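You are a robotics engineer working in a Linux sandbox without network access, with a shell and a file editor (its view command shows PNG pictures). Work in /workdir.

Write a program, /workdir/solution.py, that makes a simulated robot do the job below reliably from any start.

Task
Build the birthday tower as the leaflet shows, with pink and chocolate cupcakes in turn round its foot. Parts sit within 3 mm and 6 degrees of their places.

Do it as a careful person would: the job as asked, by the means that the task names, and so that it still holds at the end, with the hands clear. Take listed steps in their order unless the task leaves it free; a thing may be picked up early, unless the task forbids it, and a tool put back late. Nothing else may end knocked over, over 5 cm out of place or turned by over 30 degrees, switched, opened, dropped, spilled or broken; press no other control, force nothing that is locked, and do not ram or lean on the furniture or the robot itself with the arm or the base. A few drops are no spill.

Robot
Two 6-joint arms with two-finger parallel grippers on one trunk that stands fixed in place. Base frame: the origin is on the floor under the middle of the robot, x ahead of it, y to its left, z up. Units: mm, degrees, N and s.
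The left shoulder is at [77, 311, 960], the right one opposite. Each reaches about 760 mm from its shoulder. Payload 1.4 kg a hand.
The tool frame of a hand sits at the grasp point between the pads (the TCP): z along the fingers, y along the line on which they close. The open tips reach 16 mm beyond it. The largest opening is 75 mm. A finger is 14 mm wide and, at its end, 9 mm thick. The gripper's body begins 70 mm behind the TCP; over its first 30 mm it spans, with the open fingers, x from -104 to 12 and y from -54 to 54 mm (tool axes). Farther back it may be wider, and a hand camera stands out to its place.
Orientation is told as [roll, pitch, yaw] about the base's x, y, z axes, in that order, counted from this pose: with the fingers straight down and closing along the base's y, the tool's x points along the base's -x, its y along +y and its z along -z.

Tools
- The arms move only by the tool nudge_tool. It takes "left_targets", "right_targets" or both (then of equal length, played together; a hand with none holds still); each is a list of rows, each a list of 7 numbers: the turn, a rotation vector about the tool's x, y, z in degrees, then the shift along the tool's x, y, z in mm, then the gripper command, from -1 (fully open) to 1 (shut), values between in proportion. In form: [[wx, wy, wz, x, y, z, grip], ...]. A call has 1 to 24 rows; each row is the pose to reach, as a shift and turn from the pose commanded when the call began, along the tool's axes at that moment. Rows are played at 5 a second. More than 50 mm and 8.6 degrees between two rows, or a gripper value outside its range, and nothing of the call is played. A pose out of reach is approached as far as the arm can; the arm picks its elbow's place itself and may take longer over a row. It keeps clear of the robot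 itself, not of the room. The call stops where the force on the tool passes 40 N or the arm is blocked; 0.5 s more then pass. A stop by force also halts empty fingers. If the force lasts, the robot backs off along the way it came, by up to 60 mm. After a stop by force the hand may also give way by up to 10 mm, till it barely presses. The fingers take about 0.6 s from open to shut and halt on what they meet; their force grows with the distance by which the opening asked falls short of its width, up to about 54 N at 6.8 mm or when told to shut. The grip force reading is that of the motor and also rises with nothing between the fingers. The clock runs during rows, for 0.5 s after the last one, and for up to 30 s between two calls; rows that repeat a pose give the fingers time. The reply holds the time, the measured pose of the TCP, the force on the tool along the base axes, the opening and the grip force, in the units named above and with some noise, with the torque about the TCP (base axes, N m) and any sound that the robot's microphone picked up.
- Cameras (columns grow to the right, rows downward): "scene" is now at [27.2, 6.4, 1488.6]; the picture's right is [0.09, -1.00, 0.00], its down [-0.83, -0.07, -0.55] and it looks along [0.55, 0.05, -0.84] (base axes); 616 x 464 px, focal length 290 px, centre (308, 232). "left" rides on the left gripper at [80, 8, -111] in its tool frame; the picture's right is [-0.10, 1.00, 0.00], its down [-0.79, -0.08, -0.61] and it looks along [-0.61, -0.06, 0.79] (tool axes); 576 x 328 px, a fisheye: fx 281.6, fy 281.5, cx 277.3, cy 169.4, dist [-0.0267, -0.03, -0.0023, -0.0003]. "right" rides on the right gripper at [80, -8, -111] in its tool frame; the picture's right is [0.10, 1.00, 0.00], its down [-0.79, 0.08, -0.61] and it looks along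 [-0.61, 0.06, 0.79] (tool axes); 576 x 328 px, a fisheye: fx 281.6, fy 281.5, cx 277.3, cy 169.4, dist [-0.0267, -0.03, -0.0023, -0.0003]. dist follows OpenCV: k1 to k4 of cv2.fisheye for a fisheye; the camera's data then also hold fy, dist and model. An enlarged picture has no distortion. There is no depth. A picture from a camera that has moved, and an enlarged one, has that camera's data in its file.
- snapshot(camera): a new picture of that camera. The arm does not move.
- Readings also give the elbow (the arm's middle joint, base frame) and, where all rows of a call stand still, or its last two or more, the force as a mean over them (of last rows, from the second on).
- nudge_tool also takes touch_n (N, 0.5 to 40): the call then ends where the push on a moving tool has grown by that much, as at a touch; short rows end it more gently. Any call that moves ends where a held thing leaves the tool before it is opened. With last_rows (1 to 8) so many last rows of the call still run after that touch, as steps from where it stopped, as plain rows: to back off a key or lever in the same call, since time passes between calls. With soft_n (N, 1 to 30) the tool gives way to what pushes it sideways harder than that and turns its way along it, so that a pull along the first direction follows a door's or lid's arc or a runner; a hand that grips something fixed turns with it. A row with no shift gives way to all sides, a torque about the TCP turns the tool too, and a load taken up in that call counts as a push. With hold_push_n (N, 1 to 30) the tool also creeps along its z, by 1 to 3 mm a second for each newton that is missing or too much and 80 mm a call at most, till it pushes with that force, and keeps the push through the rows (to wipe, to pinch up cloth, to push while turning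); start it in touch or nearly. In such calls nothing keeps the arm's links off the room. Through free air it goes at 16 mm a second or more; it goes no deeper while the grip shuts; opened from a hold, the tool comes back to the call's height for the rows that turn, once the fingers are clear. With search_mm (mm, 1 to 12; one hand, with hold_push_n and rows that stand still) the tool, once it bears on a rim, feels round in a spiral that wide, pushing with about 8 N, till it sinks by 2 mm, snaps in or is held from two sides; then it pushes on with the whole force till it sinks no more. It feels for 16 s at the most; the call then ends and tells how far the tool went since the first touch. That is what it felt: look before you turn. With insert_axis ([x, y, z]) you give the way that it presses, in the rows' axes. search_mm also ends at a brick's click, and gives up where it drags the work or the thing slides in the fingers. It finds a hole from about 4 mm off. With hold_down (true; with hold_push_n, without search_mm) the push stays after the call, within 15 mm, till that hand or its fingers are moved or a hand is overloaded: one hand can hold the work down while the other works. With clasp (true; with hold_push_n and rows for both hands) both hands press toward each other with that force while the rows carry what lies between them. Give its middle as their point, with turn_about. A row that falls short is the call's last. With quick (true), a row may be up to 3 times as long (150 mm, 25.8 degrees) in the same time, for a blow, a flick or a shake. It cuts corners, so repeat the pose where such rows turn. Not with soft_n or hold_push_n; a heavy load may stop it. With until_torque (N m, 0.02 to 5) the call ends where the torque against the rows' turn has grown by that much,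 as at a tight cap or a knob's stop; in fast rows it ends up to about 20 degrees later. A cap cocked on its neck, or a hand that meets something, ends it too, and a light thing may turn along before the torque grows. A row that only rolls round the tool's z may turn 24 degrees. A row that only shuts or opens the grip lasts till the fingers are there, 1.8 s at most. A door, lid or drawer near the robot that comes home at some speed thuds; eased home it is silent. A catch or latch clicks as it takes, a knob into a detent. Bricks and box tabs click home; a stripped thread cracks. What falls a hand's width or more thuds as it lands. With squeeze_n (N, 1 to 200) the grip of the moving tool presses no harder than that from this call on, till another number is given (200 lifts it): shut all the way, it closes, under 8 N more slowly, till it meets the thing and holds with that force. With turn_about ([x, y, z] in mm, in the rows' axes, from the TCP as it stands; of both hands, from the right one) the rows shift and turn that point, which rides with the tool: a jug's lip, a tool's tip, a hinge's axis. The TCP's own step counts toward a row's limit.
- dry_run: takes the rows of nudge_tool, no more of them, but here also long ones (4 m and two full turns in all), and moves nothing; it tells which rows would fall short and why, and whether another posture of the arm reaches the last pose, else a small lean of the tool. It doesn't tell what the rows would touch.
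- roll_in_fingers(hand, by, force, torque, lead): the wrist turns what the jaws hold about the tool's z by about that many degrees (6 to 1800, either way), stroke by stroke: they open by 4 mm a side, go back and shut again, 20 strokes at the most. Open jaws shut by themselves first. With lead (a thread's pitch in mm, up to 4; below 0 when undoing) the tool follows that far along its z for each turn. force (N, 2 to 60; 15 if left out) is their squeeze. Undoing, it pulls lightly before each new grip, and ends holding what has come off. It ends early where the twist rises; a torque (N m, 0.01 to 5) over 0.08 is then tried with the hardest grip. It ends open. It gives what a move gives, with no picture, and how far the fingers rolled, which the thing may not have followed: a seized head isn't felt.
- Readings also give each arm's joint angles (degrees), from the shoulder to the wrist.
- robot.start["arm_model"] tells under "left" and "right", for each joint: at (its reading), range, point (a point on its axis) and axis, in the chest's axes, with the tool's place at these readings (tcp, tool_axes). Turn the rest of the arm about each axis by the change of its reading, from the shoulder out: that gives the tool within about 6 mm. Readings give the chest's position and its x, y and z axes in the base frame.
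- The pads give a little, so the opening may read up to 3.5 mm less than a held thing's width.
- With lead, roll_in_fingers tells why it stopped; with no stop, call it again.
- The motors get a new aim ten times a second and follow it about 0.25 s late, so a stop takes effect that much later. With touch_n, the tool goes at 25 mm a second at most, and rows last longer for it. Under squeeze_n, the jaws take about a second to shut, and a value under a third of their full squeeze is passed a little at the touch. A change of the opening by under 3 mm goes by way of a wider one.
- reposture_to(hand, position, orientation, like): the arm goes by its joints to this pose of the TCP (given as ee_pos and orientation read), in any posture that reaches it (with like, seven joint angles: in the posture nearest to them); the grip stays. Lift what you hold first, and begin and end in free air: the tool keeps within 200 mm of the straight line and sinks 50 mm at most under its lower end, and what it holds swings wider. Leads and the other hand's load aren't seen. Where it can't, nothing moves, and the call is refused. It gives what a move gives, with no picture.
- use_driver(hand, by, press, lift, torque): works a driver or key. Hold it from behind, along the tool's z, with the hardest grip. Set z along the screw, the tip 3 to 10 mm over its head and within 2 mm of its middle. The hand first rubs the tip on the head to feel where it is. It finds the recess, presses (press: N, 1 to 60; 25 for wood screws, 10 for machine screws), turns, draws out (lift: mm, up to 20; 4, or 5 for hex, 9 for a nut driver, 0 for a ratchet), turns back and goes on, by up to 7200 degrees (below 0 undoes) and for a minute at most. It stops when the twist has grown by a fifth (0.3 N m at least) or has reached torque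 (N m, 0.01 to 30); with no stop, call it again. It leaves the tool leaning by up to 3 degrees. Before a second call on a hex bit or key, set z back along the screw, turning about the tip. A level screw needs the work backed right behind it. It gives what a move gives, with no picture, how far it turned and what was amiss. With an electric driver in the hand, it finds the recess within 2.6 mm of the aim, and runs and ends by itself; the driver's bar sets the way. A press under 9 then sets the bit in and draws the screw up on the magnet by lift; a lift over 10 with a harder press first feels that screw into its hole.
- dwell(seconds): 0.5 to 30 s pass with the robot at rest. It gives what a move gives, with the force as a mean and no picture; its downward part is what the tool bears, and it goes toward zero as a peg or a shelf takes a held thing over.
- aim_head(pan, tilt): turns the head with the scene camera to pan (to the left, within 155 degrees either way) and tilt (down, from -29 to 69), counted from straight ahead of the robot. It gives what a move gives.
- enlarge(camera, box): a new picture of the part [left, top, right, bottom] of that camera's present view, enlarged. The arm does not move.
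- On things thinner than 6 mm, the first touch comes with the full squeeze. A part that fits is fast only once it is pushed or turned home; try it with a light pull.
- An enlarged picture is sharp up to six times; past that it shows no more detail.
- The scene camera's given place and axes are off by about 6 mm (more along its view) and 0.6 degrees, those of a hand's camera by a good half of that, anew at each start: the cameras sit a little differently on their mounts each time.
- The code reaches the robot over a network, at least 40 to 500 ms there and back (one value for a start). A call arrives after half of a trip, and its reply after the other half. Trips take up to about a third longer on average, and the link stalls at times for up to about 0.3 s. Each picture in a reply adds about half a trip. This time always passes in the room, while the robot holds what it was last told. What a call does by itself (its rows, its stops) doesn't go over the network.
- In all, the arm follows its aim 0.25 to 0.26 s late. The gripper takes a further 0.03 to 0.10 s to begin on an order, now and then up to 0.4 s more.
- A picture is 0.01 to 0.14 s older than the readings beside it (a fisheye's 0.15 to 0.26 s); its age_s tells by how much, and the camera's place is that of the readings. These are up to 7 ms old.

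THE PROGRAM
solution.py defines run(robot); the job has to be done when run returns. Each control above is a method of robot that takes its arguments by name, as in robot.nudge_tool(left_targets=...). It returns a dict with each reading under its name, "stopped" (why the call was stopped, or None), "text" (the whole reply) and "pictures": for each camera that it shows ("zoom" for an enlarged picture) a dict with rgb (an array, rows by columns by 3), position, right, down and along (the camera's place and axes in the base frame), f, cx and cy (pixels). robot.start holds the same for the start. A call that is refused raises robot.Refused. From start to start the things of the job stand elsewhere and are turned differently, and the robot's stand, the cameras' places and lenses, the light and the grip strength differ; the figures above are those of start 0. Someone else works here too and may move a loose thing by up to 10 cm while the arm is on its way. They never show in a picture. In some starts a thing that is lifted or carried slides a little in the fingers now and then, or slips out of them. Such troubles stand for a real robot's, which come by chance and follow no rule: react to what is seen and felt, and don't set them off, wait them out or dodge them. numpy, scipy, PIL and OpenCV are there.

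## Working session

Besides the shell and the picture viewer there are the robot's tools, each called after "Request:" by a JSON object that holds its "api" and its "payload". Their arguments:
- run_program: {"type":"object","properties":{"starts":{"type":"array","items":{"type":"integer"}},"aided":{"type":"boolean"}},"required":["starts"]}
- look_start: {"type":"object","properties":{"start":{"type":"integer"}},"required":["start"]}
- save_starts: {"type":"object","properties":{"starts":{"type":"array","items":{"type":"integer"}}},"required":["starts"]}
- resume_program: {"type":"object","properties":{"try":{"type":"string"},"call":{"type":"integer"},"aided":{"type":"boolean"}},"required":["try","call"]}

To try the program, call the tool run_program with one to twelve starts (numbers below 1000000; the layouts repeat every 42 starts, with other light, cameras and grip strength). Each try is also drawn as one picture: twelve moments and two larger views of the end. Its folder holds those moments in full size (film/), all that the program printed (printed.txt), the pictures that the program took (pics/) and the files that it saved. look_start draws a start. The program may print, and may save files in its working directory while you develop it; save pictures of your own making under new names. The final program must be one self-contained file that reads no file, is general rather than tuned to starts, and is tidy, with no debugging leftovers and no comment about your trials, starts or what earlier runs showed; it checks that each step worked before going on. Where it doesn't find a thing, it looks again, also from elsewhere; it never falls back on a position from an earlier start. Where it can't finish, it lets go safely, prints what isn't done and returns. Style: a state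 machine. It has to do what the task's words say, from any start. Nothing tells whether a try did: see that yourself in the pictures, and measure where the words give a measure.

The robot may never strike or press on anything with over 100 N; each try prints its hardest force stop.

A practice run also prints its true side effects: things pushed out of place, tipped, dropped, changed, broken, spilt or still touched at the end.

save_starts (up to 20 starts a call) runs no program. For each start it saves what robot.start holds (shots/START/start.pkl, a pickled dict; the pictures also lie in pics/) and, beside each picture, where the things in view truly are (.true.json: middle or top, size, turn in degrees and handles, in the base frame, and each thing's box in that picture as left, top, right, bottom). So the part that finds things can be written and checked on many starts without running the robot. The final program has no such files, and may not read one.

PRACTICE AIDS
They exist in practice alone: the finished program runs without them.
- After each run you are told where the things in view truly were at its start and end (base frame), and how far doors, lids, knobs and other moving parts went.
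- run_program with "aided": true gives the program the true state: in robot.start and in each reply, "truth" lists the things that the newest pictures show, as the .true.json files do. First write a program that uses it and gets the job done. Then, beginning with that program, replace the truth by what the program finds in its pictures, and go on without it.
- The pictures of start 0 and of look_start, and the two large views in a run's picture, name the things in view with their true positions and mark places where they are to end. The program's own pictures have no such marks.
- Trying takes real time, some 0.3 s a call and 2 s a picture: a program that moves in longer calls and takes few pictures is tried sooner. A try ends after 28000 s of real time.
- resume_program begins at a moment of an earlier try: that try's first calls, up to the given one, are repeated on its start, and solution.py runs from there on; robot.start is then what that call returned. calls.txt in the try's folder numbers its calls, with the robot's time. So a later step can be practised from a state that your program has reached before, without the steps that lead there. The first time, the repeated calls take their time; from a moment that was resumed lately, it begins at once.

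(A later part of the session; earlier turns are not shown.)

```bash
cd /workdir; cat src/d_robot.py
```

```text
# ---------------------------------------------------------------- cameras and arms

class Setback(Exception):
    """A step didn't work as planned; it may be tried again."""


class Gauge:
    """A Kalman filter over the errors of the joints, shoulders and camera mounts, and the stand's place."""

    JOINTS = {'left': slice(0, 6), 'right': slice(18, 24)}
    SHOULDERS = {'left': slice(6, 12), 'right': slice(24, 30)}
    MOUNTS = {'left': slice(12, 18), 'right': slice(30, 36), 'scene': slice(36, 42)}
    STAND = slice(42, 45)
    JOINT_SCATTER = 0.08

    def __init__(self):
        arm = [1.5, 1.5, 1.5, 3, 3, 3] + [5, 4, 3, 0.4, 0.7, 0.01] + [2.2, 2.2, 6, 0.3, 0.3, 0.3]
        self.spread = np.diag(np.square(arm + arm + [5, 5, 9, 0.6, 0.6, 0.6] + [100, 100, 45]))
        self.state = np.zeros(len(self.spread))

    def stand(self, state=None):
        x, y, yaw = (self.state if state is None else state)[self.STAND]
        return upright(x, y, DECK, yaw)

    def shift_stand(self, pose, doubt):
        self.state[self.STAND] = [*pose.p[:2], pose.yaw]
        self.spread[self.STAND, self.STAND] += np.eye(3) * doubt ** 2

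    def learn(self, misfit, information, joints=None):
        """Takes in one sighting; misfit(state) is the step from the expected pose to the seen one."""
        state = self.state
        for _ in range(3):
            miss = misfit(state)
            slope = np.array([miss - misfit(state + d) for d in np.eye(len(state)) * 1e-3]).T / 1e-3
            noise = np.linalg.inv(information + np.eye(6) * 1e-4) + np.diag([0.2] * 3 + [0.05] * 3) ** 2
            if joints:
                noise += slope[:, joints] @ slope[:, joints].T * self.JOINT_SCATTER ** 2
            gain = self.spread @ slope.T @ np.linalg.inv(slope @ self.spread @ slope.T + noise)
            state = self.state + gain @ (miss + slope @ (state - self.state))
        self.state, self.spread = state, self.spread - gain @ slope @ self.spread
        if joints:
            self.spread[joints, joints] += np.eye(6) * 0.02 ** 2


class Camera:
    NARROWEST = 110     # pixels that an enlarged picture spans at the least

    def __init__(self, robot, gauge, name, picture):
        self.robot, self.gauge, self.name = robot, gauge, name
        self.lens, self.cast = picture, colour_cast(picture)
        self.mount = camera_pose(picture)

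    def eye(self, state=None):
        errors = (self.gauge.state if state is None else state)[Gauge.MOUNTS[self.name]]
        return self.mount @ Pose().moved(errors)

    def look(self, centres, radius):
        """An enlarged view of the balls of this radius round the given points."""
        points = np.reshape(centres, (-1, 1, 3)) + radius * np.r_[np.eye(3), -np.eye(3)]
        pixels = to_pixels(self.lens, self.eye().inv() @ points.reshape(-1, 3))
        frame = np.array(self.lens['rgb'].shape[1::-1])
        low, high = np.clip([pixels.min(0), pixels.max(0)], 0, frame)
        size = np.minimum(np.clip((high - low).max(), self.NARROWEST, 420), frame)
        corner = np.clip((low + high - size) / 2, 0, frame - size)
        reply = self.robot.enlarge(camera=self.name, box=[int(v) for v in (*corner, *(corner + size))])
        return View(reply['pictures']['zoom'], self.eye(), self.cast)

    def panorama(self):
        """The whole table in one sharp view, stitched from enlargements of evened brightness."""
        tile = np.array(self.lens['rgb'].shape[1::-1]) // 4
        corner = (to_pixels(self.lens, self.eye().inv() @ [480, -30, TABLE + 30]) - tile * [1.5, 1]).astype(int)
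        boxes = [np.r_[corner + tile * [i, j], corner + tile * [i + 1, j + 1]] for j in range(2) for i in range(3)]
        pictures = [self.robot.enlarge(camera=self.name, box=box.tolist())['pictures']['zoom'] for box in boxes]
        tiles = [picture['rgb'].astype(np.float32) + 1 for picture in pictures]
        for k in (0, 2, 3, 4, 5):
            seam = tiles[k - 3][-1] / tiles[k][0] if k > 2 else tiles[1][:, -(k > 0)] / tiles[k][:, -(k == 0)]
            tiles[k] *= np.median(seam)
        rgb = np.vstack([np.hstack(tiles[:3]), np.hstack(tiles[3:])])
        return View({**pictures[0], 'rgb': rgb}, self.eye(), self.cast)

    def learn_stand(self, sighting):
        seen = sighting.outline.view.pose.inv() @ sighting.pose
        self.gauge.learn(lambda state: self.gauge.stand(state).step_to(self.eye(state) @ seen),
                         sighting.information, Gauge.JOINTS.get(self.name))


class Arm(Camera):
    """An arm with its camera. Poses are true ones: joint errors and friction are made up for."""

    FRICTION = np.array([0.24, 0.72, 0.62, 0.5, 0.45, 0.33])    # degrees that a moving joint trails
    BACKLASH = np.array([0.13, 0.05, 0.05, 0.07, 0.03, 0.07])
    GIVE = np.degrees(1e-3 / np.array([80.0, 80, 80, 10, 10, 10]))    # degrees per N mm
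    OPENING = 75.0
    TOUCH = 0.5     # the least grip force that tells of something between the fingers
    NARROWEST = 300

    def __init__(self, robot, gauge, name):
        super().__init__(robot, gauge, name, robot.start['pictures'][name])
        self.kinematics = Kinematics(robot.start['arm_model'][name], np.array(robot.start['chest position']))
        self.base = self.kinematics.base
        self.motors, self.play, self.sag, self.friction = None, np.zeros(6), np.zeros(6), self.FRICTION
        self.grip, self.load, self.calibrated = -1.0, None, False
        self.shunned = []       # poses at which something went wrong
        self.read(robot.start)
        self.command = self.reading
        self.mount = self.reading.inv() @ self.mount

    def read(self, reply):
        turn = Rotation.from_euler('xyz', reply[self.name + '_orientation'], degrees=True).as_matrix()
        self.reading = Pose(reply[self.name + '_ee_pos'], turn @ FINGERS_DOWN)
        self.gap, self.force = reply[self.name + '_finger_gap'], reply[self.name + '_grasp_force']
        motors = self.kinematics.joints(self.reading)
        if self.motors is not None:
            self.play = np.clip(self.play + motors - self.motors, -self.BACKLASH, self.BACKLASH)
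        self.motors = motors

    def joints(self, state=None):
        return self.motors - self.play + (self.gauge.state if state is None else state)[Gauge.JOINTS[self.name]]

    def shoulder(self, state=None):
        """The slight displacement of the whole arm."""
        errors = (self.gauge.state if state is None else state)[Gauge.SHOULDERS[self.name]]
        return Pose(self.base).moved(errors) @ Pose(-self.base)

    def solve(self, p, R):
        back = self.shoulder().inv()
        return self.kinematics.solve(back @ p, back.R @ R)

    @property
    def pose(self):
        return self.shoulder() @ self.kinematics.tool(self.joints())

    def eye(self, state=None):
        return self.shoulder(state) @ self.kinematics.tool(self.joints(state)) @ super().eye(state)

    def look(self, centres, radius):
        view = super().look(centres, radius)
        for side in (-1, 1):
            view.cover(self.pose @ ((FINGER_HULL + [0, self.gap / 2, 0]) * [1, side, 1]))
        return view

    def learn_fingers(self):
        """Finds where the camera sits from the open fingertips; False if they don't stand out."""
        model, tool = fingers_model(self.gap), self.pose
        view = super().look(tool @ [[0, -40, 10], [0, 40, 10]], 18)
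        outline = Outline(view, model, tool)
        shifts = (grid(9, 1) + UP * np.arange(-18, 19, 3)[:, None, None]).reshape(-1, 3) @ view.pose.R.T
        guess = tool + shifts[outline.match(tool @ outline.points + shifts[:, None], 3).argmax()]
        sighting = Sighting(view, model, guess, [5, 5, 9, 0.3, 0.3, 0.3], (6, 4, 3), tool)
        if sighting.share < 0.6:
            return False
        seen = view.pose.inv() @ sighting.pose
        self.gauge.learn(lambda state: tool.step_to(tool @ Camera.eye(self, state) @ seen), sighting.information)
        return True

    def droop(self, joints):
        """How far the joints must be led to bear the carried load, which is (weight, place in the tool)."""
        if self.load is None:
            return np.zeros(6)
        tool, points, axes = self.kinematics.chain(joints)
        return self.GIVE * (np.cross(axes, tool @ self.load[1] - points) @ UP) * self.load[0]

    def send(self, aims):
        """Plays a list of commanded joint angles, in rows short enough for the robot."""
        poses, last = [], self.command
        for aim in aims:
            step = last.step_to(self.kinematics.tool(aim))
            count = int(max(norm(step[:3]) / 48, norm(step[3:]) / 8.3)) + 1
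            poses += [last.moved(step * (k + 1) / count) for k in range(count)]
            last = poses[-1]
        for first in range(0, len(poses), 24):
            batch = poses[first:first + 24]
            trouble = self.play_rows(batch)
            if trouble and 'left the tool' in trouble and self.cradles():
                # The robot may take a light grip for lost while the fingers still feel the part.
                trouble = self.play_rows(batch[np.argmin([norm(self.command.step_to(pose)) for pose in batch]):])
            if trouble:
                raise Setback(f'the {self.name} arm was held up: {trouble}')

    def play_rows(self, poses, **options):
        """Commands these poses in one call; returns what kept the arm from following, if anything did."""
        moves, self.command = [self.command.inv() @ pose for pose in poses], poses[-1]
        rows = [[*map(float, rotvec(m.R).round(4)), *map(float, m.p.round(4)), float(self.grip)] for m in moves]
        reply = self.robot.nudge_tool(**{self.name + '_targets': rows}, **options)
        self.read(reply)
        miss = self.kinematics.tool(self.motors + self.droop(self.motors)).step_to(self.command)
        trouble = reply['stopped'] or (norm(miss[:3]) > 45 or norm(miss[3:]) > 12) and 'out of reach'
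        if trouble:
            note('trouble', trouble, miss, len(rows), self.gap, self.force)
            self.sag = np.zeros(6)
        if reply['stopped'] or 'out of reach' in reply['text']:
            self.command = self.reading
        return trouble

    def follow(self, path, free=True):
        """Runs through true joint angles, leading each joint by its friction the way it moves."""
        start = self.joints()
        anchor, way, aims = start.copy(), np.zeros(6), []
        short = np.abs(np.subtract(path, start)).max(0) < 1.5
        self.friction = np.where(short, self.friction, (2 * self.friction + self.FRICTION) / 3)
        for index, joints in enumerate(path):
            ahead = path[min(index + 1, len(path) - 1)]
            moving = abs(ahead - anchor) > 0.06
            way[moving], anchor[moving] = np.sign(ahead - anchor)[moving], ahead[moving]
            lead = self.sag + self.droop(joints)
            if not index:
                aims.append(self.motors + lead + 0.8 * self.friction * way)
            travel = joints - start - self.play + (self.BACKLASH + self.friction) * way
            aims.append(self.motors + lead + travel * abs(way))
        self.send(aims)
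        if free:
            due = aims[-1] - lead - self.friction * way
            if abs(way * (due - self.motors)).max() > 0.6:
                note('lagging', way * (due - self.motors))
                self.wait()
            lag = abs(way) * (due - self.motors)
            self.sag += np.where(short, 0.3, 0.5) * lag
            self.friction = np.clip(self.friction + 0.3 * short * lag * way, 0.3 * self.FRICTION, 1.5 * self.FRICTION)

    def move(self, *goals, speed=180.0, free=True):
        """Goes through these poses in straight, eased moves."""
        path, start = [], self.pose
        for goal in goals:
            step = start.step_to(goal)
            seconds = max(norm(step[:3]) / speed, norm(step[3:]) / 28)
            if seconds > 0.004 or goal is goals[-1]:
                ticks = np.linspace(0, 1, int(5 * seconds) + 3)[1:]
                joints, room = self.solve(*between(start, goal, ticks ** 2 * (3 - 2 * ticks)))
                if room.min() < -8:
                    raise Setback(f'the {self.name} arm cannot reach there')
                path, start = path + list(joints), goal
        self.follow(path, free)

    def settle(self, goal, point=ORIGIN, tolerance=0.8):
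        """Brings a point of the tool to its goal, moving the few joints that do it most surely."""
        goal, weights = self.shoulder().inv() @ goal, np.array([1, 1, 0.6, 0.7, 0.7, 0.4])
        for patience in 1.12 ** np.arange(10):
            joints = self.joints()
            tool, points, axes = self.kinematics.chain(joints)
            miss = weights * np.r_[goal @ point - tool @ point, tool.step_to(goal)[3:]]
            if norm(miss[:3]) < tolerance * patience and norm(miss[3:]) < patience:
                return
            slope = weights[:, None] * np.c_[np.radians(np.cross(axes, tool @ point - points)), axes].T
            scatter = np.full(6, 0.1)
            scatter[2] = 0.12 / np.sin(np.radians(np.clip(joints[2] - Kinematics.STRAIGHT, 15, 90))) ** 2
            options = []
            for subset in range(1, 64):
                used = slope * (subset >> np.arange(6) & 1)
                turn = np.linalg.lstsq(used, miss, rcond=None)[0]
                cost = ((miss - used @ turn) ** 2).sum() + ((scatter * used) ** 2).sum() + 0.05 * turn @ turn
                options.append((cost, turn))
            turn = min(options, key=lambda option: option[0])[1]
            count = int(abs(turn).max() / 0.5) + 2
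            self.follow(joints + turn * np.arange(1, count + 1)[:, None] / count)
        raise Setback(f'the {self.name} hand does not come to rest in its place')

    def set_gap(self, gap, squeeze=200):
        self.grip = 1 - 2 * gap / self.OPENING
        self.play_rows([self.command] * 2, squeeze_n=squeeze)

    def wait(self):
        """Gives the arm and its fingers time to come to rest."""
        self.read(self.robot.dwell(seconds=1))

    def close_on(self, kind):
        """Grips a hard part by force, a soft one by an opening so little short of its width that it isn't crushed."""
        if not kind.soft:
            self.set_gap(0, kind.squeeze)
            return
        for gap in (kind.gaps[0], kind.gaps[0] - 0.8):
            self.set_gap(gap)
            gaps, forces = [], []
            while len(gaps) < 4 or np.ptp(gaps[-4:]) > 0.3 and len(gaps) < 14:
                self.wait()
                gaps.append(self.gap)
                forces.append(self.force)
            note('cradle', np.array(gaps), np.mean(forces[-4:]))
            if np.mean(forces[-4:]) > 1.5 * self.TOUCH:
                return

    def cradles(self):
        """Whether the half open fingers bear on something; so small a force is read again before it is doubted."""
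        for _ in range(4):
            if self.grip < 1 and self.force < self.TOUCH:
                note('weak', self.gap, self.force)
                self.wait()
        return self.grip < 1 and self.force >= self.TOUCH

    def grips(self, kind):
        """Whether the fingers have a part of this kind between them."""
        return self.cradles() if kind.soft else -3.5 < self.gap - kind.width < 3

    def relax(self):
        """Stops pushing on whatever the hand bears against."""
        self.send([self.motors + self.sag + self.droop(self.joints())])

    def rehome(self, pose):
        """Goes to a pose in free air by an absolute command, from which later rows are counted."""
        joints = self.kinematics.joints(pose)
        angles = Rotation.from_matrix(pose.R @ FINGERS_DOWN).as_euler('xyz', degrees=True)
        self.read(self.robot.reposture_to(hand=self.name, position=pose.p.tolist(), orientation=angles.tolist(),
                                          like=np.insert(joints, 2, 0).tolist()))
        self.command, self.sag = pose, np.zeros(6)
```

```bash
cd /workdir; sed -n 1,360p src/g_job.py
```

```text
# ---------------------------------------------------------------- the job

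STANDOFF = 50.0         # an empty hand pauses this far back along its fingers
CAKE_STANDOFF = 72.0
CAKE_DROP = 2.0         # the cake's weight bends the arm by about this much, unseen by its motors
PLATE_GIVE = 1.5        # and the cake's plate sinks by this much more between the pads
HOVER = 12.0            # a carried part pauses this far over the mouth of its seat
SQUEEZE = -3.0          # the least merit that a grip may have when no better one is left
SECTOR = 62.0           # rings this far round from the arm's side of the stand are in easy reach


def backed(pose, distance=STANDOFF):
    return pose + -distance * pose.R[:, 2]


def withdrawn(tool, kind):
    """Where the open hand is clear of the part that it has set down."""
    return tool @ Pose([-25, 0, 0]) if kind is CAKE else backed(tool)


def levelled(tool):
    """The same tool pose with one finger straight over the other."""
    return Pose(tool.p, swing(tool.R[:, 1] * np.sign(tool.R[2, 1])) @ tool.R)


def pitch_on(held):
    """How far the fingers lean forward when the part that they hold like this is upright."""
    return np.degrees(np.arctan2(-held.R[0, 2], -held.R[2, 2]))


def holds(kind, fallen=False):
    """The ways to grip a part, as lists of tool poses in its frame that differ only in heading."""
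    if kind is CAKE:
        return [[Pose(UP * kind.waist, lean(heading, pitch, roll)) @ Pose([-66.5, 0, 0]) for heading in range(0, 360, 5)]
                for roll in (90, -90) for pitch in range(60, 86, 5)]
    depth = max(5 if kind.soft else 2, fallen * (17 - 0.9 * (kind.lying @ (UP * kind.waist))[2]))
    styles = [(pitch, 0) for pitch in ([*range(50, 76, 5), *range(-55, -29, 5)] if fallen else range(20, 51, 5))]
    if kind.soft and not fallen:
        styles += [(53, 1.5), (56, 3)]      # a flat hand reaches farther, but must grip higher to stay off the table
    return [[Pose(UP * (kind.waist + rise), lean(heading, pitch)) @ Pose(-(depth + rise) * UP) for heading in range(0, 360, 9)]
            for pitch, rise in styles]


def awkwardness(arm, tools):
    """Small costs for a hand twisted out of the arm's plane, a straight elbow, and a pose that has failed."""
    p, R = np.array([tool.p for tool in tools]), np.array([tool.R for tool in tools])
    headings = bearing(np.where(abs(R[:, 2:, 1]) > 0.7, R[..., 2], np.cross(R[..., 1], UP)))
    cost = 0.02 * abs(wrap(headings - bearing(p - arm.base))) + 0.1 * np.clip(65 - arm.solve(p, R)[0][:, 2], 0, 40)
    for failed in arm.shunned:
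        cost += 2 * (norm(p - failed.p, axis=1) < 90) * (norm(rotvec(R @ failed.R.T), axis=1) < 12)
    return cost


class Job:
    """The state machine: each state is a method that returns the next one."""

    PATIENCE = 70       # states that may pass without another part being seated

    def __init__(self, robot):
        self.robot, self.gauge, self.pans = robot, Gauge(), cycle((0, 10, -10))
        self.arms = {name: Arm(robot, self.gauge, name) for name in ('left', 'right')}
        self.layout, self.scene, self.berth, self.parked = Layout(self.gauge), None, None, set()
        self.step, self.arm, self.turning = STEPS[0], None, None
        self.part = self.seat = self.hold = self.held = None
        self.aligned = 0    # how often the stand was turned to suit the cake
        self.strikes = 0    # setbacks with the part that is in the hand

    def run(self, state=None):
        state, most, idle = state or self.survey, 0, 0
        while state and idle < self.PATIENCE:
            try:
                mark(self, state)
                state = state()
            except (Setback, self.robot.Refused) as setback:
                print(f'Setback: {setback}.')
                note('SETBACK', setback)
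                state = self.survey if state == self.recover else self.recover
            seated = len(self.layout.seated(*STEPS))
            most, idle = max(most, seated), 0 if seated > most else idle + 1
        self.finish()

    # ---- moves

    def travel(self, arm, goal):
        balls = hand_balls(arm.gap)
        if self.held and arm is self.arm:
            balls = np.r_[balls, self.part.balls(self.held)]
        way, margin = route(arm, goal, balls, self.layout.airspace())
        self.parked.discard(arm)
        arm.move(*way, speed=70 if margin < 10 else 130 if self.held else 200)

    def park(self, *arms):
        for arm in arms:
            side = np.sign(arm.base[1])
            pose, laden = Pose([240, 540 * side, 1020], lean(45 * side, 15)), self.held and arm is self.arm
            if arm not in self.parked and not arm.load:
                if self.layout.fixtures:
                    self.travel(arm, pose)
                if not laden:
                    arm.rehome(pose)
                self.parked.add(arm)

    def use(self, name):
        self.park(*(arm for arm in self.arms.values() if arm.name != name))
        self.arm = self.arms[name]
        return self.arm

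    def face(self, arm, centre, heading, pitch, height, distance):
        """Takes the hand to a clear pose like this one before a point; False if there is none."""
        side = np.sign(arm.base[1])
        poses = [Pose(centre * [1, 1, 0] + UP * (height + rise) - (distance + back) * radial(heading + twist),
                      lean(heading + twist, pitch))
                 for twist in (0, 15 * side, 30 * side) for back in range(0, 180, 20) for rise in (0, 30, 60)]
        clear, room = assess(arm, np.array([pose.p for pose in poses]), np.array([pose.R for pose in poses]),
                             hand_balls(arm.gap), self.layout.blocks())
        fit = np.flatnonzero((clear > 40) & (room > 8))
        if len(fit):
            self.travel(arm, poses[fit[0]])
        return len(fit) > 0

    # ---- looks

    def missing(self, kind):
        """How many parts of a kind are neither seated, nor seen, nor in the hand."""
        return len(self.layout.vacant(kind)) - len(self.layout.loose(kind)) - bool(self.held and self.part.kind is kind)

    def find_loose(self, view, kind, upset):
        """Adds the missing parts that a view shows as they were laid out or, if need be, anywhere and anyhow."""
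        layout, missing, fallen = self.layout, self.missing(kind), []
        places = WORKSPACE[norm((WORKSPACE - self.gauge.stand().p)[:, :2], axis=1) > STAND_RADIUS + 10]
        found = spot(view, kind, places + UP * kind.rest) if missing else []
        if missing and layout.fixtures and (upset or len(found) < missing):
            if kind is CAKE:
                fallen = spot(view, kind, np.r_[layout.floor() + UP * kind.plunge, layout.seat(kind, 0).p + grid(20, 4)])
            else:
                fallen = spot(view, kind, layout.floor()) + spot(view, kind, layout.floor(), fallen=True)
            note('fallen', *[(round(s.share, 2), round(s.met.mean(), 2), s.pose.p.round().tolist(), round(s.pose.tilt)) for s in fallen])
            for sighting in fallen:
                sighting.share = min(sighting.share - 0.1, sighting.met.mean() + 0.1)
        note('survey', kind.name, missing, *[(round(s.share, 2), s.pose.p.round().tolist()) for s in found])
        for sighting in distinct(view, kind, [s for s in found + fallen if layout.is_new(s.pose @ kind.middle)])[:missing]:
            pose = sighting.pose if sighting in fallen else upright(*sighting.pose.p[:2], kind.rest, sighting.pose.yaw)
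            layout.parts.append(Part(kind, pose, upset=sighting in fallen))

    def sight_stand(self, camera, view, reach=0, turns=(0,), least=0.45):
        """Fits the stand near where it is believed to be, and learns from the fit."""
        guess, slack, model = self.gauge.stand(), [30, 30, 30, 6, 6, 10], self.layout.among_seated(stand_model)
        self.layout.hide(view, self.layout.loose(*STEPS))
        guesses = sweep(view, model, guess, reach, 4, turns, 4) if reach else [guess]
        sighting = best_sighting(view, model, guesses, slack, (20, 14, 10, 8, 6, 4, 3) if reach else (10, 7, 5))
        sighting = Sighting(view, model, sighting.pose, slack)
        note('stand', camera.name, sighting.share, guess.step_to(sighting.pose))
        if sighting.share < least:
            raise Setback('the stand is not where it was')
        camera.learn_stand(sighting)
        return sighting.pose

    def find_stand(self, view):
        """Finds the stand in the head's view, wherever it has got to."""
        known, doubt = self.gauge.stand(), 21 if self.layout.seated(*STEPS) else 45
        stand = spot_stand(view, self.layout.among_seated(stand_model), known.yaw, doubt)
        if not stand:
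            raise Setback('the stand is not to be seen')
        note('survey stand', stand.share, known.step_to(stand.pose))
        if norm((stand.pose.p - known.p)[:2]) > 6 or abs(wrap(stand.pose.yaw - known.yaw)) > 2:
            self.gauge.shift_stand(stand.pose, 50)
        self.scene.learn_stand(stand)
        view.pose = self.scene.eye()

    # ---- states

    def survey(self):
        """Finds the stand and the loose parts with the head's camera, and checks the seated ones."""
        layout = self.layout
        self.park(*self.arms.values())
        if not layout.fixtures:
            self.robot.aim_head(pan=next(self.pans), tilt=55)
            self.scene = Camera(self.robot, self.gauge, 'scene', self.robot.snapshot(camera='scene')['pictures']['scene'])
        view = self.scene.panorama()
        self.find_stand(view)
        if self.held:
            hide_arm(view, self.arm)
            view.cover(self.part.kind.hull(self.arm.pose @ self.held))
        layout.parts = [part for part in layout.parts if part.seat is None or not layout.is_gone(view, part)]
        upset = [kind for kind in STEPS if self.missing(kind) or any(part.upset for part in layout.loose(kind))]
        layout.parts = layout.seated(*STEPS)
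        for kinds in ((PILLAR, CAKE, CANDLE), (PINK, CHOCOLATE)):
            layout.hide(view, layout.parts)
            for kind in kinds:
                self.find_loose(view, kind, kind in upset)
                if not layout.fixtures and self.missing(kind) and (self.strikes < 3 or not layout.loose(kind)):
                    raise Setback(f'a {kind.name} is not to be seen')
        if not self.part and all(map(layout.loose, STEPS)):
            layout.note_fixtures(view, View(self.scene.lens, view.pose, self.scene.cast))
            note('counter', layout.fixtures['counter'])
            self.berth = layout.berth()
        if self.held:
            return self.carry
        if not self.arms['right'].calibrated:
            return self.calibrate
        return self.search if self.step and self.missing(self.step) else self.choose

    def calibrate(self):
        """Shows the stand to a hand's camera from several sides, and from over the hand's parts."""
        arm = self.use(next(name for name, arm in self.arms.items() if not arm.calibrated))
        centre, side = self.gauge.stand().p, np.sign(arm.base[1])
        parts = np.mean([part.pose.p for part in self.layout.parts if part.kind.hand == arm.name], 0)
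        ahead, across = bearing(centre - arm.base), bearing(centre - parts)
        views = [(ahead, 20, 910, 60), (ahead - 45 * side, 35, 880, 60), (ahead + 40 * side, 30, 890, 60),
                 (ahead, 20, 860, 190), (across, 20, 910, 230)]
        for index, view in enumerate(views):
            if self.face(arm, centre, *view):
                self.sight_stand(arm, arm.look(centre, 125), 24 if index else 48, (0,) if index else range(-6, 7, 3))
            if not index and not arm.learn_fingers():
                raise Setback(f'the {arm.name} fingertips do not stand out')
        arm.calibrated = True
        note(self.gauge.state)
        return self.survey if self.arms['right'].calibrated else self.calibrate

    def search(self):
        """Looks with the hands' cameras where the head cannot see; ends the job if no part is left to go on with."""
        kind, stand = self.step, self.gauge.stand().p
        for name in sorted(self.arms, key=lambda name: name != kind.hand):
            side = np.sign(self.arms[name].base[1])
            for centre in stand + [[110, 50 * side, 0], [200, 280 * side, 0], [0, 280 * side, 0]]:
                if self.missing(kind) and self.face(self.use(name), centre, bearing(centre - self.arm.base), 5, 960, 170):
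                    view = self.arm.look(centre, 260)
                    self.layout.hide(view, self.layout.parts)
                    self.find_loose(view, kind, True)
        return self.choose if self.layout.loose(kind) else None

    def choose(self):
        """Decides on the next move of the leaflet's steps; after each step all is looked over."""
        layout = self.layout
        kind = next((kind for kind in STEPS if layout.vacant(kind)), None)
        if kind is not self.step or kind and not layout.loose(kind):
            self.step = kind
            return self.survey
        if kind is None:
            return None
        self.turning = None if layout.strays(*STEPS) else self.plan_turn(kind)
        self.use('left' if self.turning else kind.hand)
        if self.turning:
            return self.turn
        self.plan_transfer(kind)
        return self.fetch_cake if kind is CAKE else self.fetch

    def ring_angles(self, rings):
        """How far round these rings lie from the side of the stand that faces the left arm."""
        stand = self.gauge.stand()
        return wrap(stand.yaw + bearing(rings) - bearing(self.arms['left'].base - stand.p))

    def plan_turn(self, kind):
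        """The empty ring by which to move the stand and the angle to turn it by, if that is called for."""
        layout = self.layout
        rings = np.concatenate([flavour.seats[layout.vacant(flavour)] for flavour in (PINK, CHOCOLATE)])
        angles = self.ring_angles(rings)
        handles = np.flatnonzero(abs(angles) <= SECTOR + 8)
        if not len(handles):
            return None
        if kind is PILLAR:
            if layout.seated(PILLAR) or norm(self.berth - self.gauge.stand().p) < 35:
                return None
            return rings[abs(angles).argmin()], 0.0
        wanted = self.ring_angles(kind.seats[layout.vacant(kind)])
        if len(rings) == 1 and layout.loose(CAKE):
            turns = [goal - angles[0] for goal in range(-45, 46, 5)]
            *worth, now = (plan[0] for plan in self.plan_cake(*turns, 0))
            eased = np.convolve(np.pad(worth, 2, 'wrap'), np.ones(5) / 5, 'valid') - 0.003 * np.abs(turns)
            self.aligned += 1
            if now < eased.max() - 0.7 * self.aligned or abs(angles[0]) > SECTOR:
                return rings[0], turns[eased.argmax()]
            return None
        if (abs(wanted) <= SECTOR).any() and len(handles) > 1:
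            return None

        def worth(option):
            beyond = np.sort(np.maximum(abs(wrap(wanted + option[1])) - 47, 0))[:2]
            return -beyond.sum() - 0.5 * beyond[0] - 0.05 * abs(option[1])

        return max(((rings[handle], goal - angles[handle]) for handle in handles for goal in range(-60, 61, 5)), key=worth)

    def turn(self):
        """Grips an empty ring and slides or turns the stand by it."""
        arm, (ring, angle), stand = self.arm, self.turning, self.gauge.stand()
        goal = upright(*self.berth, stand.yaw + angle)
        stages = [Pose(*stage) for stage in zip(*between(stand, goal, np.linspace(0, 1, int(abs(angle) / 12) + 2)))]
        options = [(twist, pitch) for twist in range(-40, 41, 10) for pitch in range(10, 41, 10)]
        grips = [Pose(ring + UP * 1.5, lean(bearing(-ring) + twist, pitch)) @ Pose([-3, 0, -16]) for twist, pitch in options]
        fixed = self.layout.surroundings()[1:]
        worth = np.minimum(
            merit(arm, [[stand @ grip + UP * 8, backed(stand @ grip)] for grip in grips], 62, self.layout.blocks()),
            merit(arm, [[stage @ grip for stage in stages] + [backed(goal @ grip)] for grip in grips], 62, fixed))
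        best = (worth - np.abs(options) @ [0.02, 0.03] - awkwardness(arm, [stand @ grip for grip in grips]) / 2).argmax()
        note('turn', ring, angle, goal.p, options[best], worth[best])
        if worth[best] < SQUEEZE:
            raise Setback('the stand cannot be turned from here')
        grip = grips[best]
        arm.set_gap(62)
        self.travel(arm, backed(stand @ grip))
        stand = self.sight_stand(arm, arm.look(stand.p, 125), 8)
        arm.move(stand @ grip + UP * 7, speed=70)
        arm.settle(stand @ grip, tolerance=1.5)
        arm.set_gap(0)
        note('ring gap', arm.gap)
        if abs(arm.gap - 48) > 4:
            raise Setback('the fingers missed the ring')
        grip = stand.inv() @ arm.pose
        try:
            ticks = np.linspace(0, 1, int(max(abs(angle) / 4, norm(goal.p - stand.p) / 8)) + 4)[1:]
            path = [Pose(*stage) @ grip for stage in zip(*between(stand, goal, ticks ** 2 * (3 - 2 * ticks)))]
            arm.follow([arm.solve(pose.p, pose.R)[0] for pose in path], free=False)
            arm.relax()
        finally:
            arm.set_gap(62)
            self.gauge.shift_stand(arm.pose @ grip.inv(), 10)
        note('lag', goal.step_to(self.gauge.stand()))
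        arm.move(backed(arm.pose + UP * 10), speed=70)
        self.sight_stand(arm, arm.look(self.gauge.stand().p, 125), 40, range(-24, 25, 4))
        return self.choose

    def rate_places(self, kind, tools, blocks):
        """The merit and the cost of setting down a part with each of these tool poses."""
        arm = self.arms[kind.hand]
        stations = [[tool, withdrawn(tool, kind), tool + UP * (kind.plunge + HOVER)] for tool in tools]
        worth, cost = merit(arm, stations, kind.gaps, blocks), awkwardness(arm, tools)
        if kind is CAKE:
            eye, stand = self.scene.eye().p, self.gauge.stand().p
            for point, weight in ((stand + CAKE.seats[0] + CAKE.middle, 0.1), (stand, 0.03)):
                cost += [weight * max(95 - forearm_gap(arm, tool, eye, point), 0) if fit > -10 else 0
                         for tool, fit in zip(tools, worth)]
        return worth, cost

    def plan_cake(self, *turns):
        """For each of these turns of the stand, the best grip on the cake: its worth, merit and pose."""
        arm, layout, stand = self.arms['right'], self.layout, self.gauge.stand()
        part, seat = layout.loose(CAKE)[0], Pose(stand.p + CAKE.seats[0])
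        blocks, best, rated = layout.blocks(part), [(-np.inf,)] * len(turns), {}
        for family in holds(CAKE):
            picks, side = [part.pose @ hold for hold in family], np.sign(family[0].R[2, 1])
            dip = np.degrees(np.arcsin(-family[0].R[2, 2]))
            pick = merit(arm, [[tool, backed(tool, CAKE_STANDOFF), tool + UP * 60] for tool in picks], 15 + dip, blocks)
            if side not in rated:
                rated[side] = np.array(self.rate_places(CAKE, [seat @ levelled(hold) for hold in family], blocks))
            cost = 0.15 * dip + awkwardness(arm, picks) / 2
            for index, quarter in product(range(len(turns)), range(4)):
                shift = round((stand.yaw + turns[index]) / 5) + 18 * quarter
                place, extra = np.roll(rated[side], -shift, 1)
                both = np.minimum(pick, place + 2)
                worth = np.minimum(both, 7) - cost - extra / 2
                if worth.max() > best[index][0]:
                    best[index] = worth.max(), both[worth.argmax()], family[worth.argmax()]
        return best

    def choose_seat(self, kind):
        """Pillars and candles go in from the far side; cupcakes leave empty rings to turn the stand by."""
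        layout, seats = self.layout, self.layout.vacant(kind)
        for stray in layout.strays(kind):
            return min(seats, key=lambda seat: norm(layout.seat(kind, seat).p - stray.pose.p))
        if not kind.soft:
```

```bash
cd /workdir; sed -n 360,720p src/g_job.py
```

```text
        if not kind.soft:
            return max(seats, key=lambda seat: norm(layout.seat(kind, seat).p - self.arm.base))
        angles = dict(zip(seats, abs(self.ring_angles(kind.seats[seats]))))
        near = [seat for seat in seats if angles[seat] <= SECTOR] or seats
        return min(near, key=lambda seat: (((seat + 1) % 4 in seats) + ((seat - 1) % 4 in seats), angles[seat]))

    def plan_transfer(self, kind):
        """Chooses a part, a seat and a grip that suits both."""
        arm, layout, self.seat = self.arm, self.layout, self.choose_seat(kind)
        fallen = [part for part in layout.loose(kind) if part.fallen]
        parts, seat = (layout.strays(kind) or fallen)[:1] or layout.loose(kind), layout.seat(kind, self.seat)
        if kind is PILLAR and parts[0].fallen and parts[0].pose.R[:, 2] @ (parts[0].pose.p - arm.base) < 0:
            parts[0].pose = parts[0].pose @ Pose(UP * kind.height, rot([180, 0, 0]))

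        def blindness(tools, pose, blocks):
            eyes = np.array([backed(tool) @ arm.mount.p for tool in tools])
            return 6 * hiddenness(eyes, pose @ np.outer([0.3, 1, 1.7], kind.middle), blocks)

        def rate_seating(family):
            if kind.soft and parts[0].fallen:
                return 8, 0.05 * abs(pitch_on(family[0].inv()))
            tools, blocks = [seat @ hold for hold in family], layout.blocks(*layout.strays(kind)[:1])
            room, cost = self.rate_places(kind, tools, blocks)
            cost += blindness(tools, seat, blocks) + 0.2 * abs(pitch_on(family[0].inv()) - kind.pitch)
            return room[(room - cost).argmax()], cost[(room - cost).argmax()]

        def options():
            for family in holds(kind, parts[0].fallen):
                place, extra = rate_seating(family)
                for part in parts:
                    tools, blocks = [part.pose @ hold for hold in family], layout.blocks(part)
                    pick = merit(arm, [[tool, backed(tool), tool + UP * kind.lift] for tool in tools], kind.gaps, blocks)
                    cost = awkwardness(arm, tools) + blindness(tools, part.pose, blocks) + 0.01 * part.pose.p[0]
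                    best = (pick - cost).argmax()
                    both = min(pick[best], place)
                    yield both - cost[best] - extra + 3 * min(both, 0), both, family[best], part

        choices = [(*self.plan_cake(0)[0], parts[0])] if kind is CAKE else options()
        _, room, self.hold, self.part = max(choices, key=lambda choice: choice[0])
        note('plan', kind.name, self.part.pose.p, self.seat, room, pitch_on(self.hold.inv()))
        if room < (0 if self.part.fallen and not kind.soft else SQUEEZE):
            self.give_up(f'no grip on a {kind.name} has room')

    def give_up(self, reason):
        """Leaves the chosen part for now; a place that disappoints again and again is not tried any more."""
        self.layout.misses.append(self.part.pose @ self.part.kind.middle)
        raise Setback(reason)

    def take(self, held):
        """Notes that the part is in the hand now, at this pose."""
        self.layout.parts.remove(self.part)
        self.held, self.strikes = held, 0

    def fetch(self):
        """Looks at the part from close by, grips it and lifts it out."""
        arm, part, kind = self.arm, self.part, self.part.kind
        if part.fallen:
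            self.layout.misses.append(part.pose @ kind.middle)
        arm.set_gap(kind.gaps[1])
        self.travel(arm, backed(part.pose @ self.hold))
        view = arm.look(part.pose @ kind.middle, 70)
        guesses = sweep(view, kind.model, part.pose, 22, 2, range(-15, 16, 5) if part.fallen else (0,))
        sighting = best_sighting(view, kind.model, guesses, LEANING if part.upset else [8, 8, 3, 0.3, 0.3, 10])
        note('part', sighting.share, part.pose.step_to(sighting.pose))
        if sighting.share < 0.45:
            self.give_up(f'the {kind.name} is not where it was')
        seen = Pose(sighting.pose.p, part.pose.R @ swing(sighting.pose.R[:, 2] @ part.pose.R).T)
        moved, part.pose = norm(part.pose.step_to(seen)) > 9, seen
        if moved:
            return self.choose
        if kind.soft and not part.upset:
            self.layout.hide(view, self.layout.parts)
            if any(s.share > 0.6 for flavour in (PINK, CHOCOLATE) for s in spot(view, flavour, part.pose.p + grid(80, 4))):
                raise Setback('another cupcake has been put beside it')
        tool = part.pose @ self.hold
        arm.move(backed(tool, 12), tool, speed=70)
        arm.settle(tool, tolerance=1.0)
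        arm.close_on(kind)
        note('gap', arm.gap, arm.pose.step_to(tool))
        if not arm.grips(kind):
            raise Setback(f'the fingers missed the {kind.name}')
        held = arm.pose.inv() @ part.pose
        self.take(held + [0, -(held @ (UP * kind.waist))[1], 0])
        arm.move(arm.pose + UP * kind.lift, speed=50)
        return self.put_back if kind.soft and part.fallen else self.carry

    def fetch_cake(self):
        """Slips the fingers along the rim of the cake's plate, pinches it and lifts the cake."""
        arm, part, dip = self.arm, self.part, -self.hold.R[2, 2]
        gap = 14 + 60 * dip
        arm.set_gap(gap)
        self.travel(arm, backed(part.pose @ self.hold, CAKE_STANDOFF))
        view = arm.look(arm.pose @ [35, 0, 55], 80)
        sighting = best_sighting(view, cake_model, sweep(view, cake_model, part.pose, 12, 2), [4, 4, 3, 0.3, 0.3, 0.5], (12, 8, 5, 3))
        note('part', sighting.share, part.pose.step_to(sighting.pose))
        if sighting.share < 0.45:
            raise Setback('the cake is not where it was')
        part.pose = Pose(sighting.pose.p, part.pose.R)
        tool = part.pose @ self.hold + UP * -14 * dip
        arm.move(backed(tool, CAKE_STANDOFF - 3), tool, speed=60)
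        arm.settle(tool, tolerance=1.2)
        arm.close_on(CAKE)
        note('closing', arm.gap, tool.step_to(arm.pose))
        if not arm.grips(CAKE):
            raise Setback('the fingers missed the plate')
        self.take(levelled(self.hold).inv())
        self.hold, arm.load = part.pose.inv() @ arm.pose, (CAKE_WEIGHT, self.held @ CAKE.middle)
        arm.move(tool + UP * 60, speed=30)
        note('lifted', arm.gap, tool.step_to(arm.pose), arm.sag)
        return self.carry

    def sight_held(self, view):
        """Finds how the part sits in the fingers now; it may have slid or swung between them."""
        arm, kind, tool = self.arm, self.part.kind, self.arm.pose
        if not arm.grips(kind):
            raise Setback(f'the {kind.name} slipped out')
        model = gripped(kind.model, self.held, arm.gap / kind.width if kind.soft else 1)
        axes, ray = np.kron(np.eye(2), tool.R), (tool.p - view.pose.p) / norm(tool.p - view.pose.p)

        def fit(guesses, slide, turn):
            slack = axes @ np.diag(np.square([slide, 0.6, slide, 0.8, turn, 0.8])) @ axes.T
            return best_sighting(view, model, guesses, slack, CLOSE_FIT)

        def ranged(pose):
            """The picture tells the part's direction far better than its distance, and slides go downward."""
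            firmness = ray / np.square([1, 1, 1 + norm(np.cross(pose.p - tool.p, ray))])
            return pose + -ray * (firmness @ (pose.p - tool.p)) / (firmness @ ray + 0.08)

        sighting = fit([tool], 1, 1.5)
        note('held', sighting.share, tool.step_to(sighting.pose) @ axes, arm.gap, arm.force)
        if sighting.share < 0.75 or norm(sighting.pose.p - tool.p) > 2:
            guesses = sweep(view, model, tool, 16, 2, range(-42, 43, 3), 5, tool.R[:, [2, 0, 1]])
            slid = fit(guesses + [sighting.pose], 3, 4)
            note('slid', slid.share, tool.step_to(slid.pose) @ axes)
            if slid.share > sighting.share + 0.06:
                sighting = fit([ranged(slid.pose), Pose(ranged(slid.pose).p, tool.R)], 0.6, 6)
        if sighting.share < 0.4:
            raise Setback(f'the {kind.name} is not to be seen in the fingers')
        note('in hand', tool.step_to(ranged(sighting.pose)))
        self.held = tool.inv() @ ranged(sighting.pose) @ self.held

    def is_askew(self):
        """Whether a cupcake is held so that the hand would have no room, or its camera no view of the ring."""
        return self.part.kind.soft and not 0 < pitch_on(self.held) < 58

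    def carry(self):
        """Brings the part over its seat, or over another if that has no room, with the hand on the best side."""
        kind, layout = self.part.kind, self.layout
        if self.is_askew():
            return self.put_back
        for least, index in product((SQUEEZE, 2 * SQUEEZE), sorted(layout.vacant(kind), key=lambda seat: seat != self.seat)):
            seat = layout.seat(kind, index)
            tools = [seat @ upright(0, 0, 0, yaw) @ self.held.inv() for yaw in range(0, 360, 90 if kind is CAKE else 2)]
            worth, cost = self.rate_places(kind, tools, layout.blocks())
            best = (worth - cost + 3 * np.minimum(worth, 0)).argmax()
            note('carry', worth[best], cost[best])
            if worth[best] > least:
                self.seat = index
                self.travel(self.arm, tools[best] + UP * (kind.plunge + HOVER))
                return self.insert
        raise Setback(f'held like this, the {kind.name} has no room at its seat')

    def sight_seat(self, view):
        """Where the seat is, as a view of the hand's camera shows it."""
        arm, kind, layout = self.arm, self.part.kind, self.layout
        view.cover(kind.hull(arm.pose @ self.held))
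        if kind is CANDLE:
            cake = layout.seated(CAKE)[0]
            model = layout.among_seated(cake_model, cake.pose, *layout.seated(PILLAR, PINK, CHOCOLATE, CAKE))
            support = Sighting(view, model, layout.pose(cake), [3, 3, 2, 0.4, 0.4, 3], CLOSE_FIT)
            note('cake', support.share, layout.pose(cake).step_to(support.pose))
            support = support.pose
        else:
            support = self.sight_stand(arm, view)
        return arm.eye() @ view.pose.inv() @ support @ Pose(kind.seats[self.seat])

    def sight_cake(self):
        """Finds the carried cake and the stand under it with the head's camera; returns the seat."""
        arm = self.arm
        if not arm.grips(CAKE):
            raise Setback('the cake slipped out')
        drops = self.sight_pillars()
        drop = np.mean(drops or CAKE_DROP)
        tool = arm.pose + -UP * drop
        view, model = self.scene.look(self.gauge.stand().p + UP * 60, 150), gripped(cake_model, self.held)
        hide_arm(view, arm)
        guesses = sweep(view, model, tool, 16, 2, range(-21, 22, 3))
        sighting = best_sighting(view, model, guesses, [9, 9, 0.05, 2, 2, 9])
        note('above', sighting.share, tool.step_to(sighting.pose))
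        if sighting.share < 0.45:
            raise Setback('the cake is not to be seen in the fingers')
        self.held = tool.inv() @ sighting.pose @ self.held
        view.cover(CAKE.hull(tool @ self.held))
        try:
            self.sight_stand(self.scene, view, least=0.7)
        except Setback:
            if not drops:
                raise
        return view.pose @ self.scene.eye().inv() @ self.layout.seat(CAKE, 0) + UP * (drop + PLATE_GIVE)

    def sight_pillars(self):
        """Looks under the carried cake at the two nearest pillars; tells by each how far the hand has dropped."""
        view = self.arm.look(self.gauge.stand().p + UP * 60, 110)
        poses = sorted(map(self.layout.pose, self.layout.seated(PILLAR)), key=lambda pose: norm(pose.p - view.pose.p))
        drops = []
        for pose in poses[:2]:
            sighting = Sighting(view, pillar_model, pose + UP * CAKE_DROP, [3, 3, 3, 0.5, 0.5, 3], CLOSE_FIT)
            shift = sighting.pose.p - pose.p
            note('pillar', sighting.share, shift)
            if sighting.share > 0.6 and norm(shift[:2]) < 6:
                drops.append(shift[2])
        return drops

    def insert(self):
        """Lines the part up with its seat as a camera shows both, and sets it down."""
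        arm, kind, bias = self.arm, self.part.kind, ORIGIN
        for detour in (None, None, 180, 0, 90):
            if kind is CAKE:
                seat = self.sight_cake()
            else:
                view = arm.look(arm.pose @ self.held.p, 70)
                self.sight_held(view)
                if self.is_askew():
                    return self.put_back
                before, seat = self.sight_grip(view), self.sight_seat(view)
            pose = arm.pose @ self.held
            note('seat', pose.p - seat.p, pose.tilt)
            turn = seat.R @ rot(UP * 90 * round(wrap(pose.yaw - seat.yaw) / 90)) if kind is CAKE else swing(pose.R[:, 2]) @ pose.R
            target = Pose(seat.p, turn) @ self.held.inv()
            if detour is not None:
                # A cupcake that the rim of its ring has tipped leans toward the ring's middle.
                tipped = kind.soft and pose.tilt > 4
                bias = bias + 2 * radial(bearing(pose.R[:, 2])) if tipped else 2 * radial(bearing(target.R[:, 2]) + detour)
            aim, tip = target + bias, self.held @ (UP * kind.bodies[0][1])
            arm.move(aim + UP * (kind.plunge + 3), speed=50)
            arm.settle(aim + UP * (kind.plunge + 2.2), tip, 0.7)
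            arm.move(aim + -UP * kind.press, speed=22, free=False)
            miss = arm.pose @ tip - target @ tip
            note('insert', miss, arm.pose.step_to(target)[3:])
            if miss[2] < 0.45 * kind.plunge and norm(miss[:2]) < 4.5:
                if kind is CAKE:
                    return self.release
                after = self.sight_grip(arm.look(arm.pose @ self.held.p, 70))
                note('grip', before, after)
                if after[0] > before[0] - 0.2 and after[1] - before[1] < 0.35 * kind.plunge:
                    return self.release
            arm.move(arm.pose + UP * (kind.plunge + HOVER - miss[2]), speed=40, free=False)
        raise Setback(f'the {kind.name} does not go into its seat')

    def sight_grip(self, view):
        """How well the held part shows where it should, and how far it has ridden up in the fingers."""
        kind, tool = self.part.kind, self.arm.pose
        model = gripped(sunk(kind.model), self.held, self.arm.gap / kind.width if kind.soft else 1)
        sighting = Sighting(view, model, tool, [0.7, 0.7, 4, 2, 2, 0.5], CLOSE_FIT)
        return sighting.share, (sighting.pose.p - tool.p)[2]

    def let_go(self):
        """Opens the fingers and draws them back; returns where the part was left."""
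        arm, kind = self.arm, self.part.kind
        if arm.load:
            arm.load, arm.sag = None, np.zeros(6)
        arm.relax()
        arm.set_gap(kind.gaps[1])
        pose, self.held = arm.pose @ self.held, None
        return pose

    def release(self):
        """Lets go, draws back and checks how the part stands."""
        arm, part, kind, layout = self.arm, self.part, self.part.kind, self.layout
        seat = layout.seat(kind, self.seat)
        pose = seat @ upright(0, 0, 0, 90 * round(wrap(self.let_go().yaw - seat.yaw) / 90))
        part.seat, part.pose = self.seat, self.gauge.stand().inv() @ pose
        layout.parts.append(part)
        arm.move(withdrawn(arm.pose, kind), speed=50)
        view = (self.scene if kind is CAKE else arm).look(pose @ kind.middle, max(70, 1.5 * kind.radius))
        if kind is CAKE:
            hide_arm(view, arm)
        sighting = Sighting(view, sunk(kind.model) if kind.soft else kind.model, pose, [3, 3, 1.5, 2, 2, 5], CLOSE_FIT)
        note('placed', sighting.share, pose.step_to(sighting.pose))
        astray = spot_astray(view, kind, pose, sighting.share)
        if astray:
            print(f'The {kind.name} does not sit in its place and is gripped again.')
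            part.seat, part.pose, part.upset = None, astray, True
        elif sighting.share < 0.35:
            raise Setback(f'the {kind.name} is not to be seen in its place')
        return self.choose

    def resting_places(self):
        """Tool poses that set the held part down where it came from or, a cupcake, on a free spot of the tray."""
        part, held = self.part, self.held
        if part.kind is CAKE:
            return [part.pose @ self.hold]
        if not part.kind.soft:
            return [part.pose @ upright(0, 0, 0, yaw) @ held.inv() for yaw in range(0, 360, 10)]
        # Set down with a lean, a cupcake rights itself.
        pitch, blocks = np.clip(pitch_on(held), -30, 48), self.layout.blocks()
        rise = 17 * abs(np.sin(np.radians(pitch_on(held) - pitch)))
        spots = sorted(self.layout.spots, key=lambda spot: -clearance(np.r_[spot + UP * 50, 20][None], blocks))
        return [Pose(spot + UP * rise, lean(bearing(spot - self.arm.base) + twist, pitch)) @ Pose(-held.p)
                for spot in spots[:len(spots) - len(self.layout.loose(PINK, CHOCOLATE))] for twist in range(-60, 61, 10)]

    def put_back(self):
        """Sets the part in the hand down, to be gripped anew."""
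        arm, part, kind, tools = self.arm, self.part, self.part.kind, self.resting_places()
        worth = merit(arm, [[tool, withdrawn(tool, kind), tool + UP * kind.lift] for tool in tools], kind.gaps, self.layout.blocks())
        tool = tools[(worth - awkwardness(arm, tools) - [0.01 * norm(tool.p - arm.base) for tool in tools]).argmax()]
        note('put back', tool.p, worth.max())
        self.travel(arm, tool + UP * max(kind.lift, 30))
        arm.move(tool + UP * (kind.plunge + 3), speed=50)
        with suppress(Setback):
            arm.settle(tool + UP * (kind.plunge + 2))
            arm.move(tool + -UP, speed=22, free=False)
        part.pose = self.let_go()
        self.layout.parts.append(part)
        arm.move(withdrawn(arm.pose, kind), speed=50)
        return self.survey

    def recover(self):
        """Backs the hand out of the work, with what it still holds, so that all can be looked at anew."""
        arm = self.arm
        if self.held:
            arm.wait()
            if not arm.grips(self.part.kind):
                self.held = arm.load = None
        if arm and arm not in self.parked:
            arm.shunned.append(arm.pose)
            if not self.held:
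                arm.set_gap(min(arm.gap + 14, arm.OPENING))
            at_plate = abs(arm.pose.R[2, 1]) > 0.7 and not self.held
            arm.move(withdrawn(arm.pose, CAKE) if at_plate else arm.pose + UP * 25, speed=50)
        self.strikes += 1
        if self.held and self.strikes % 2 == 0:
            return self.put_back
        return self.carry if self.held and self.part.kind is CAKE else self.survey

    def finish(self):
        """Sets down what is still held, clears the hands and tells what isn't done."""
        for arm in 2 * list(self.arms.values()):
            with suppress(Setback, self.robot.Refused):
                if self.held:
                    self.put_back()
                self.park(arm)
        for kind in STEPS:
            if self.layout.vacant(kind):
                print(f'Not done: {len(self.layout.vacant(kind))} of {len(kind.seats)} ({kind.name}) not in place.')
        if not any(map(self.layout.vacant, STEPS)):
            print('The tower is built.')


def run(robot):
    Job(robot).run()
```

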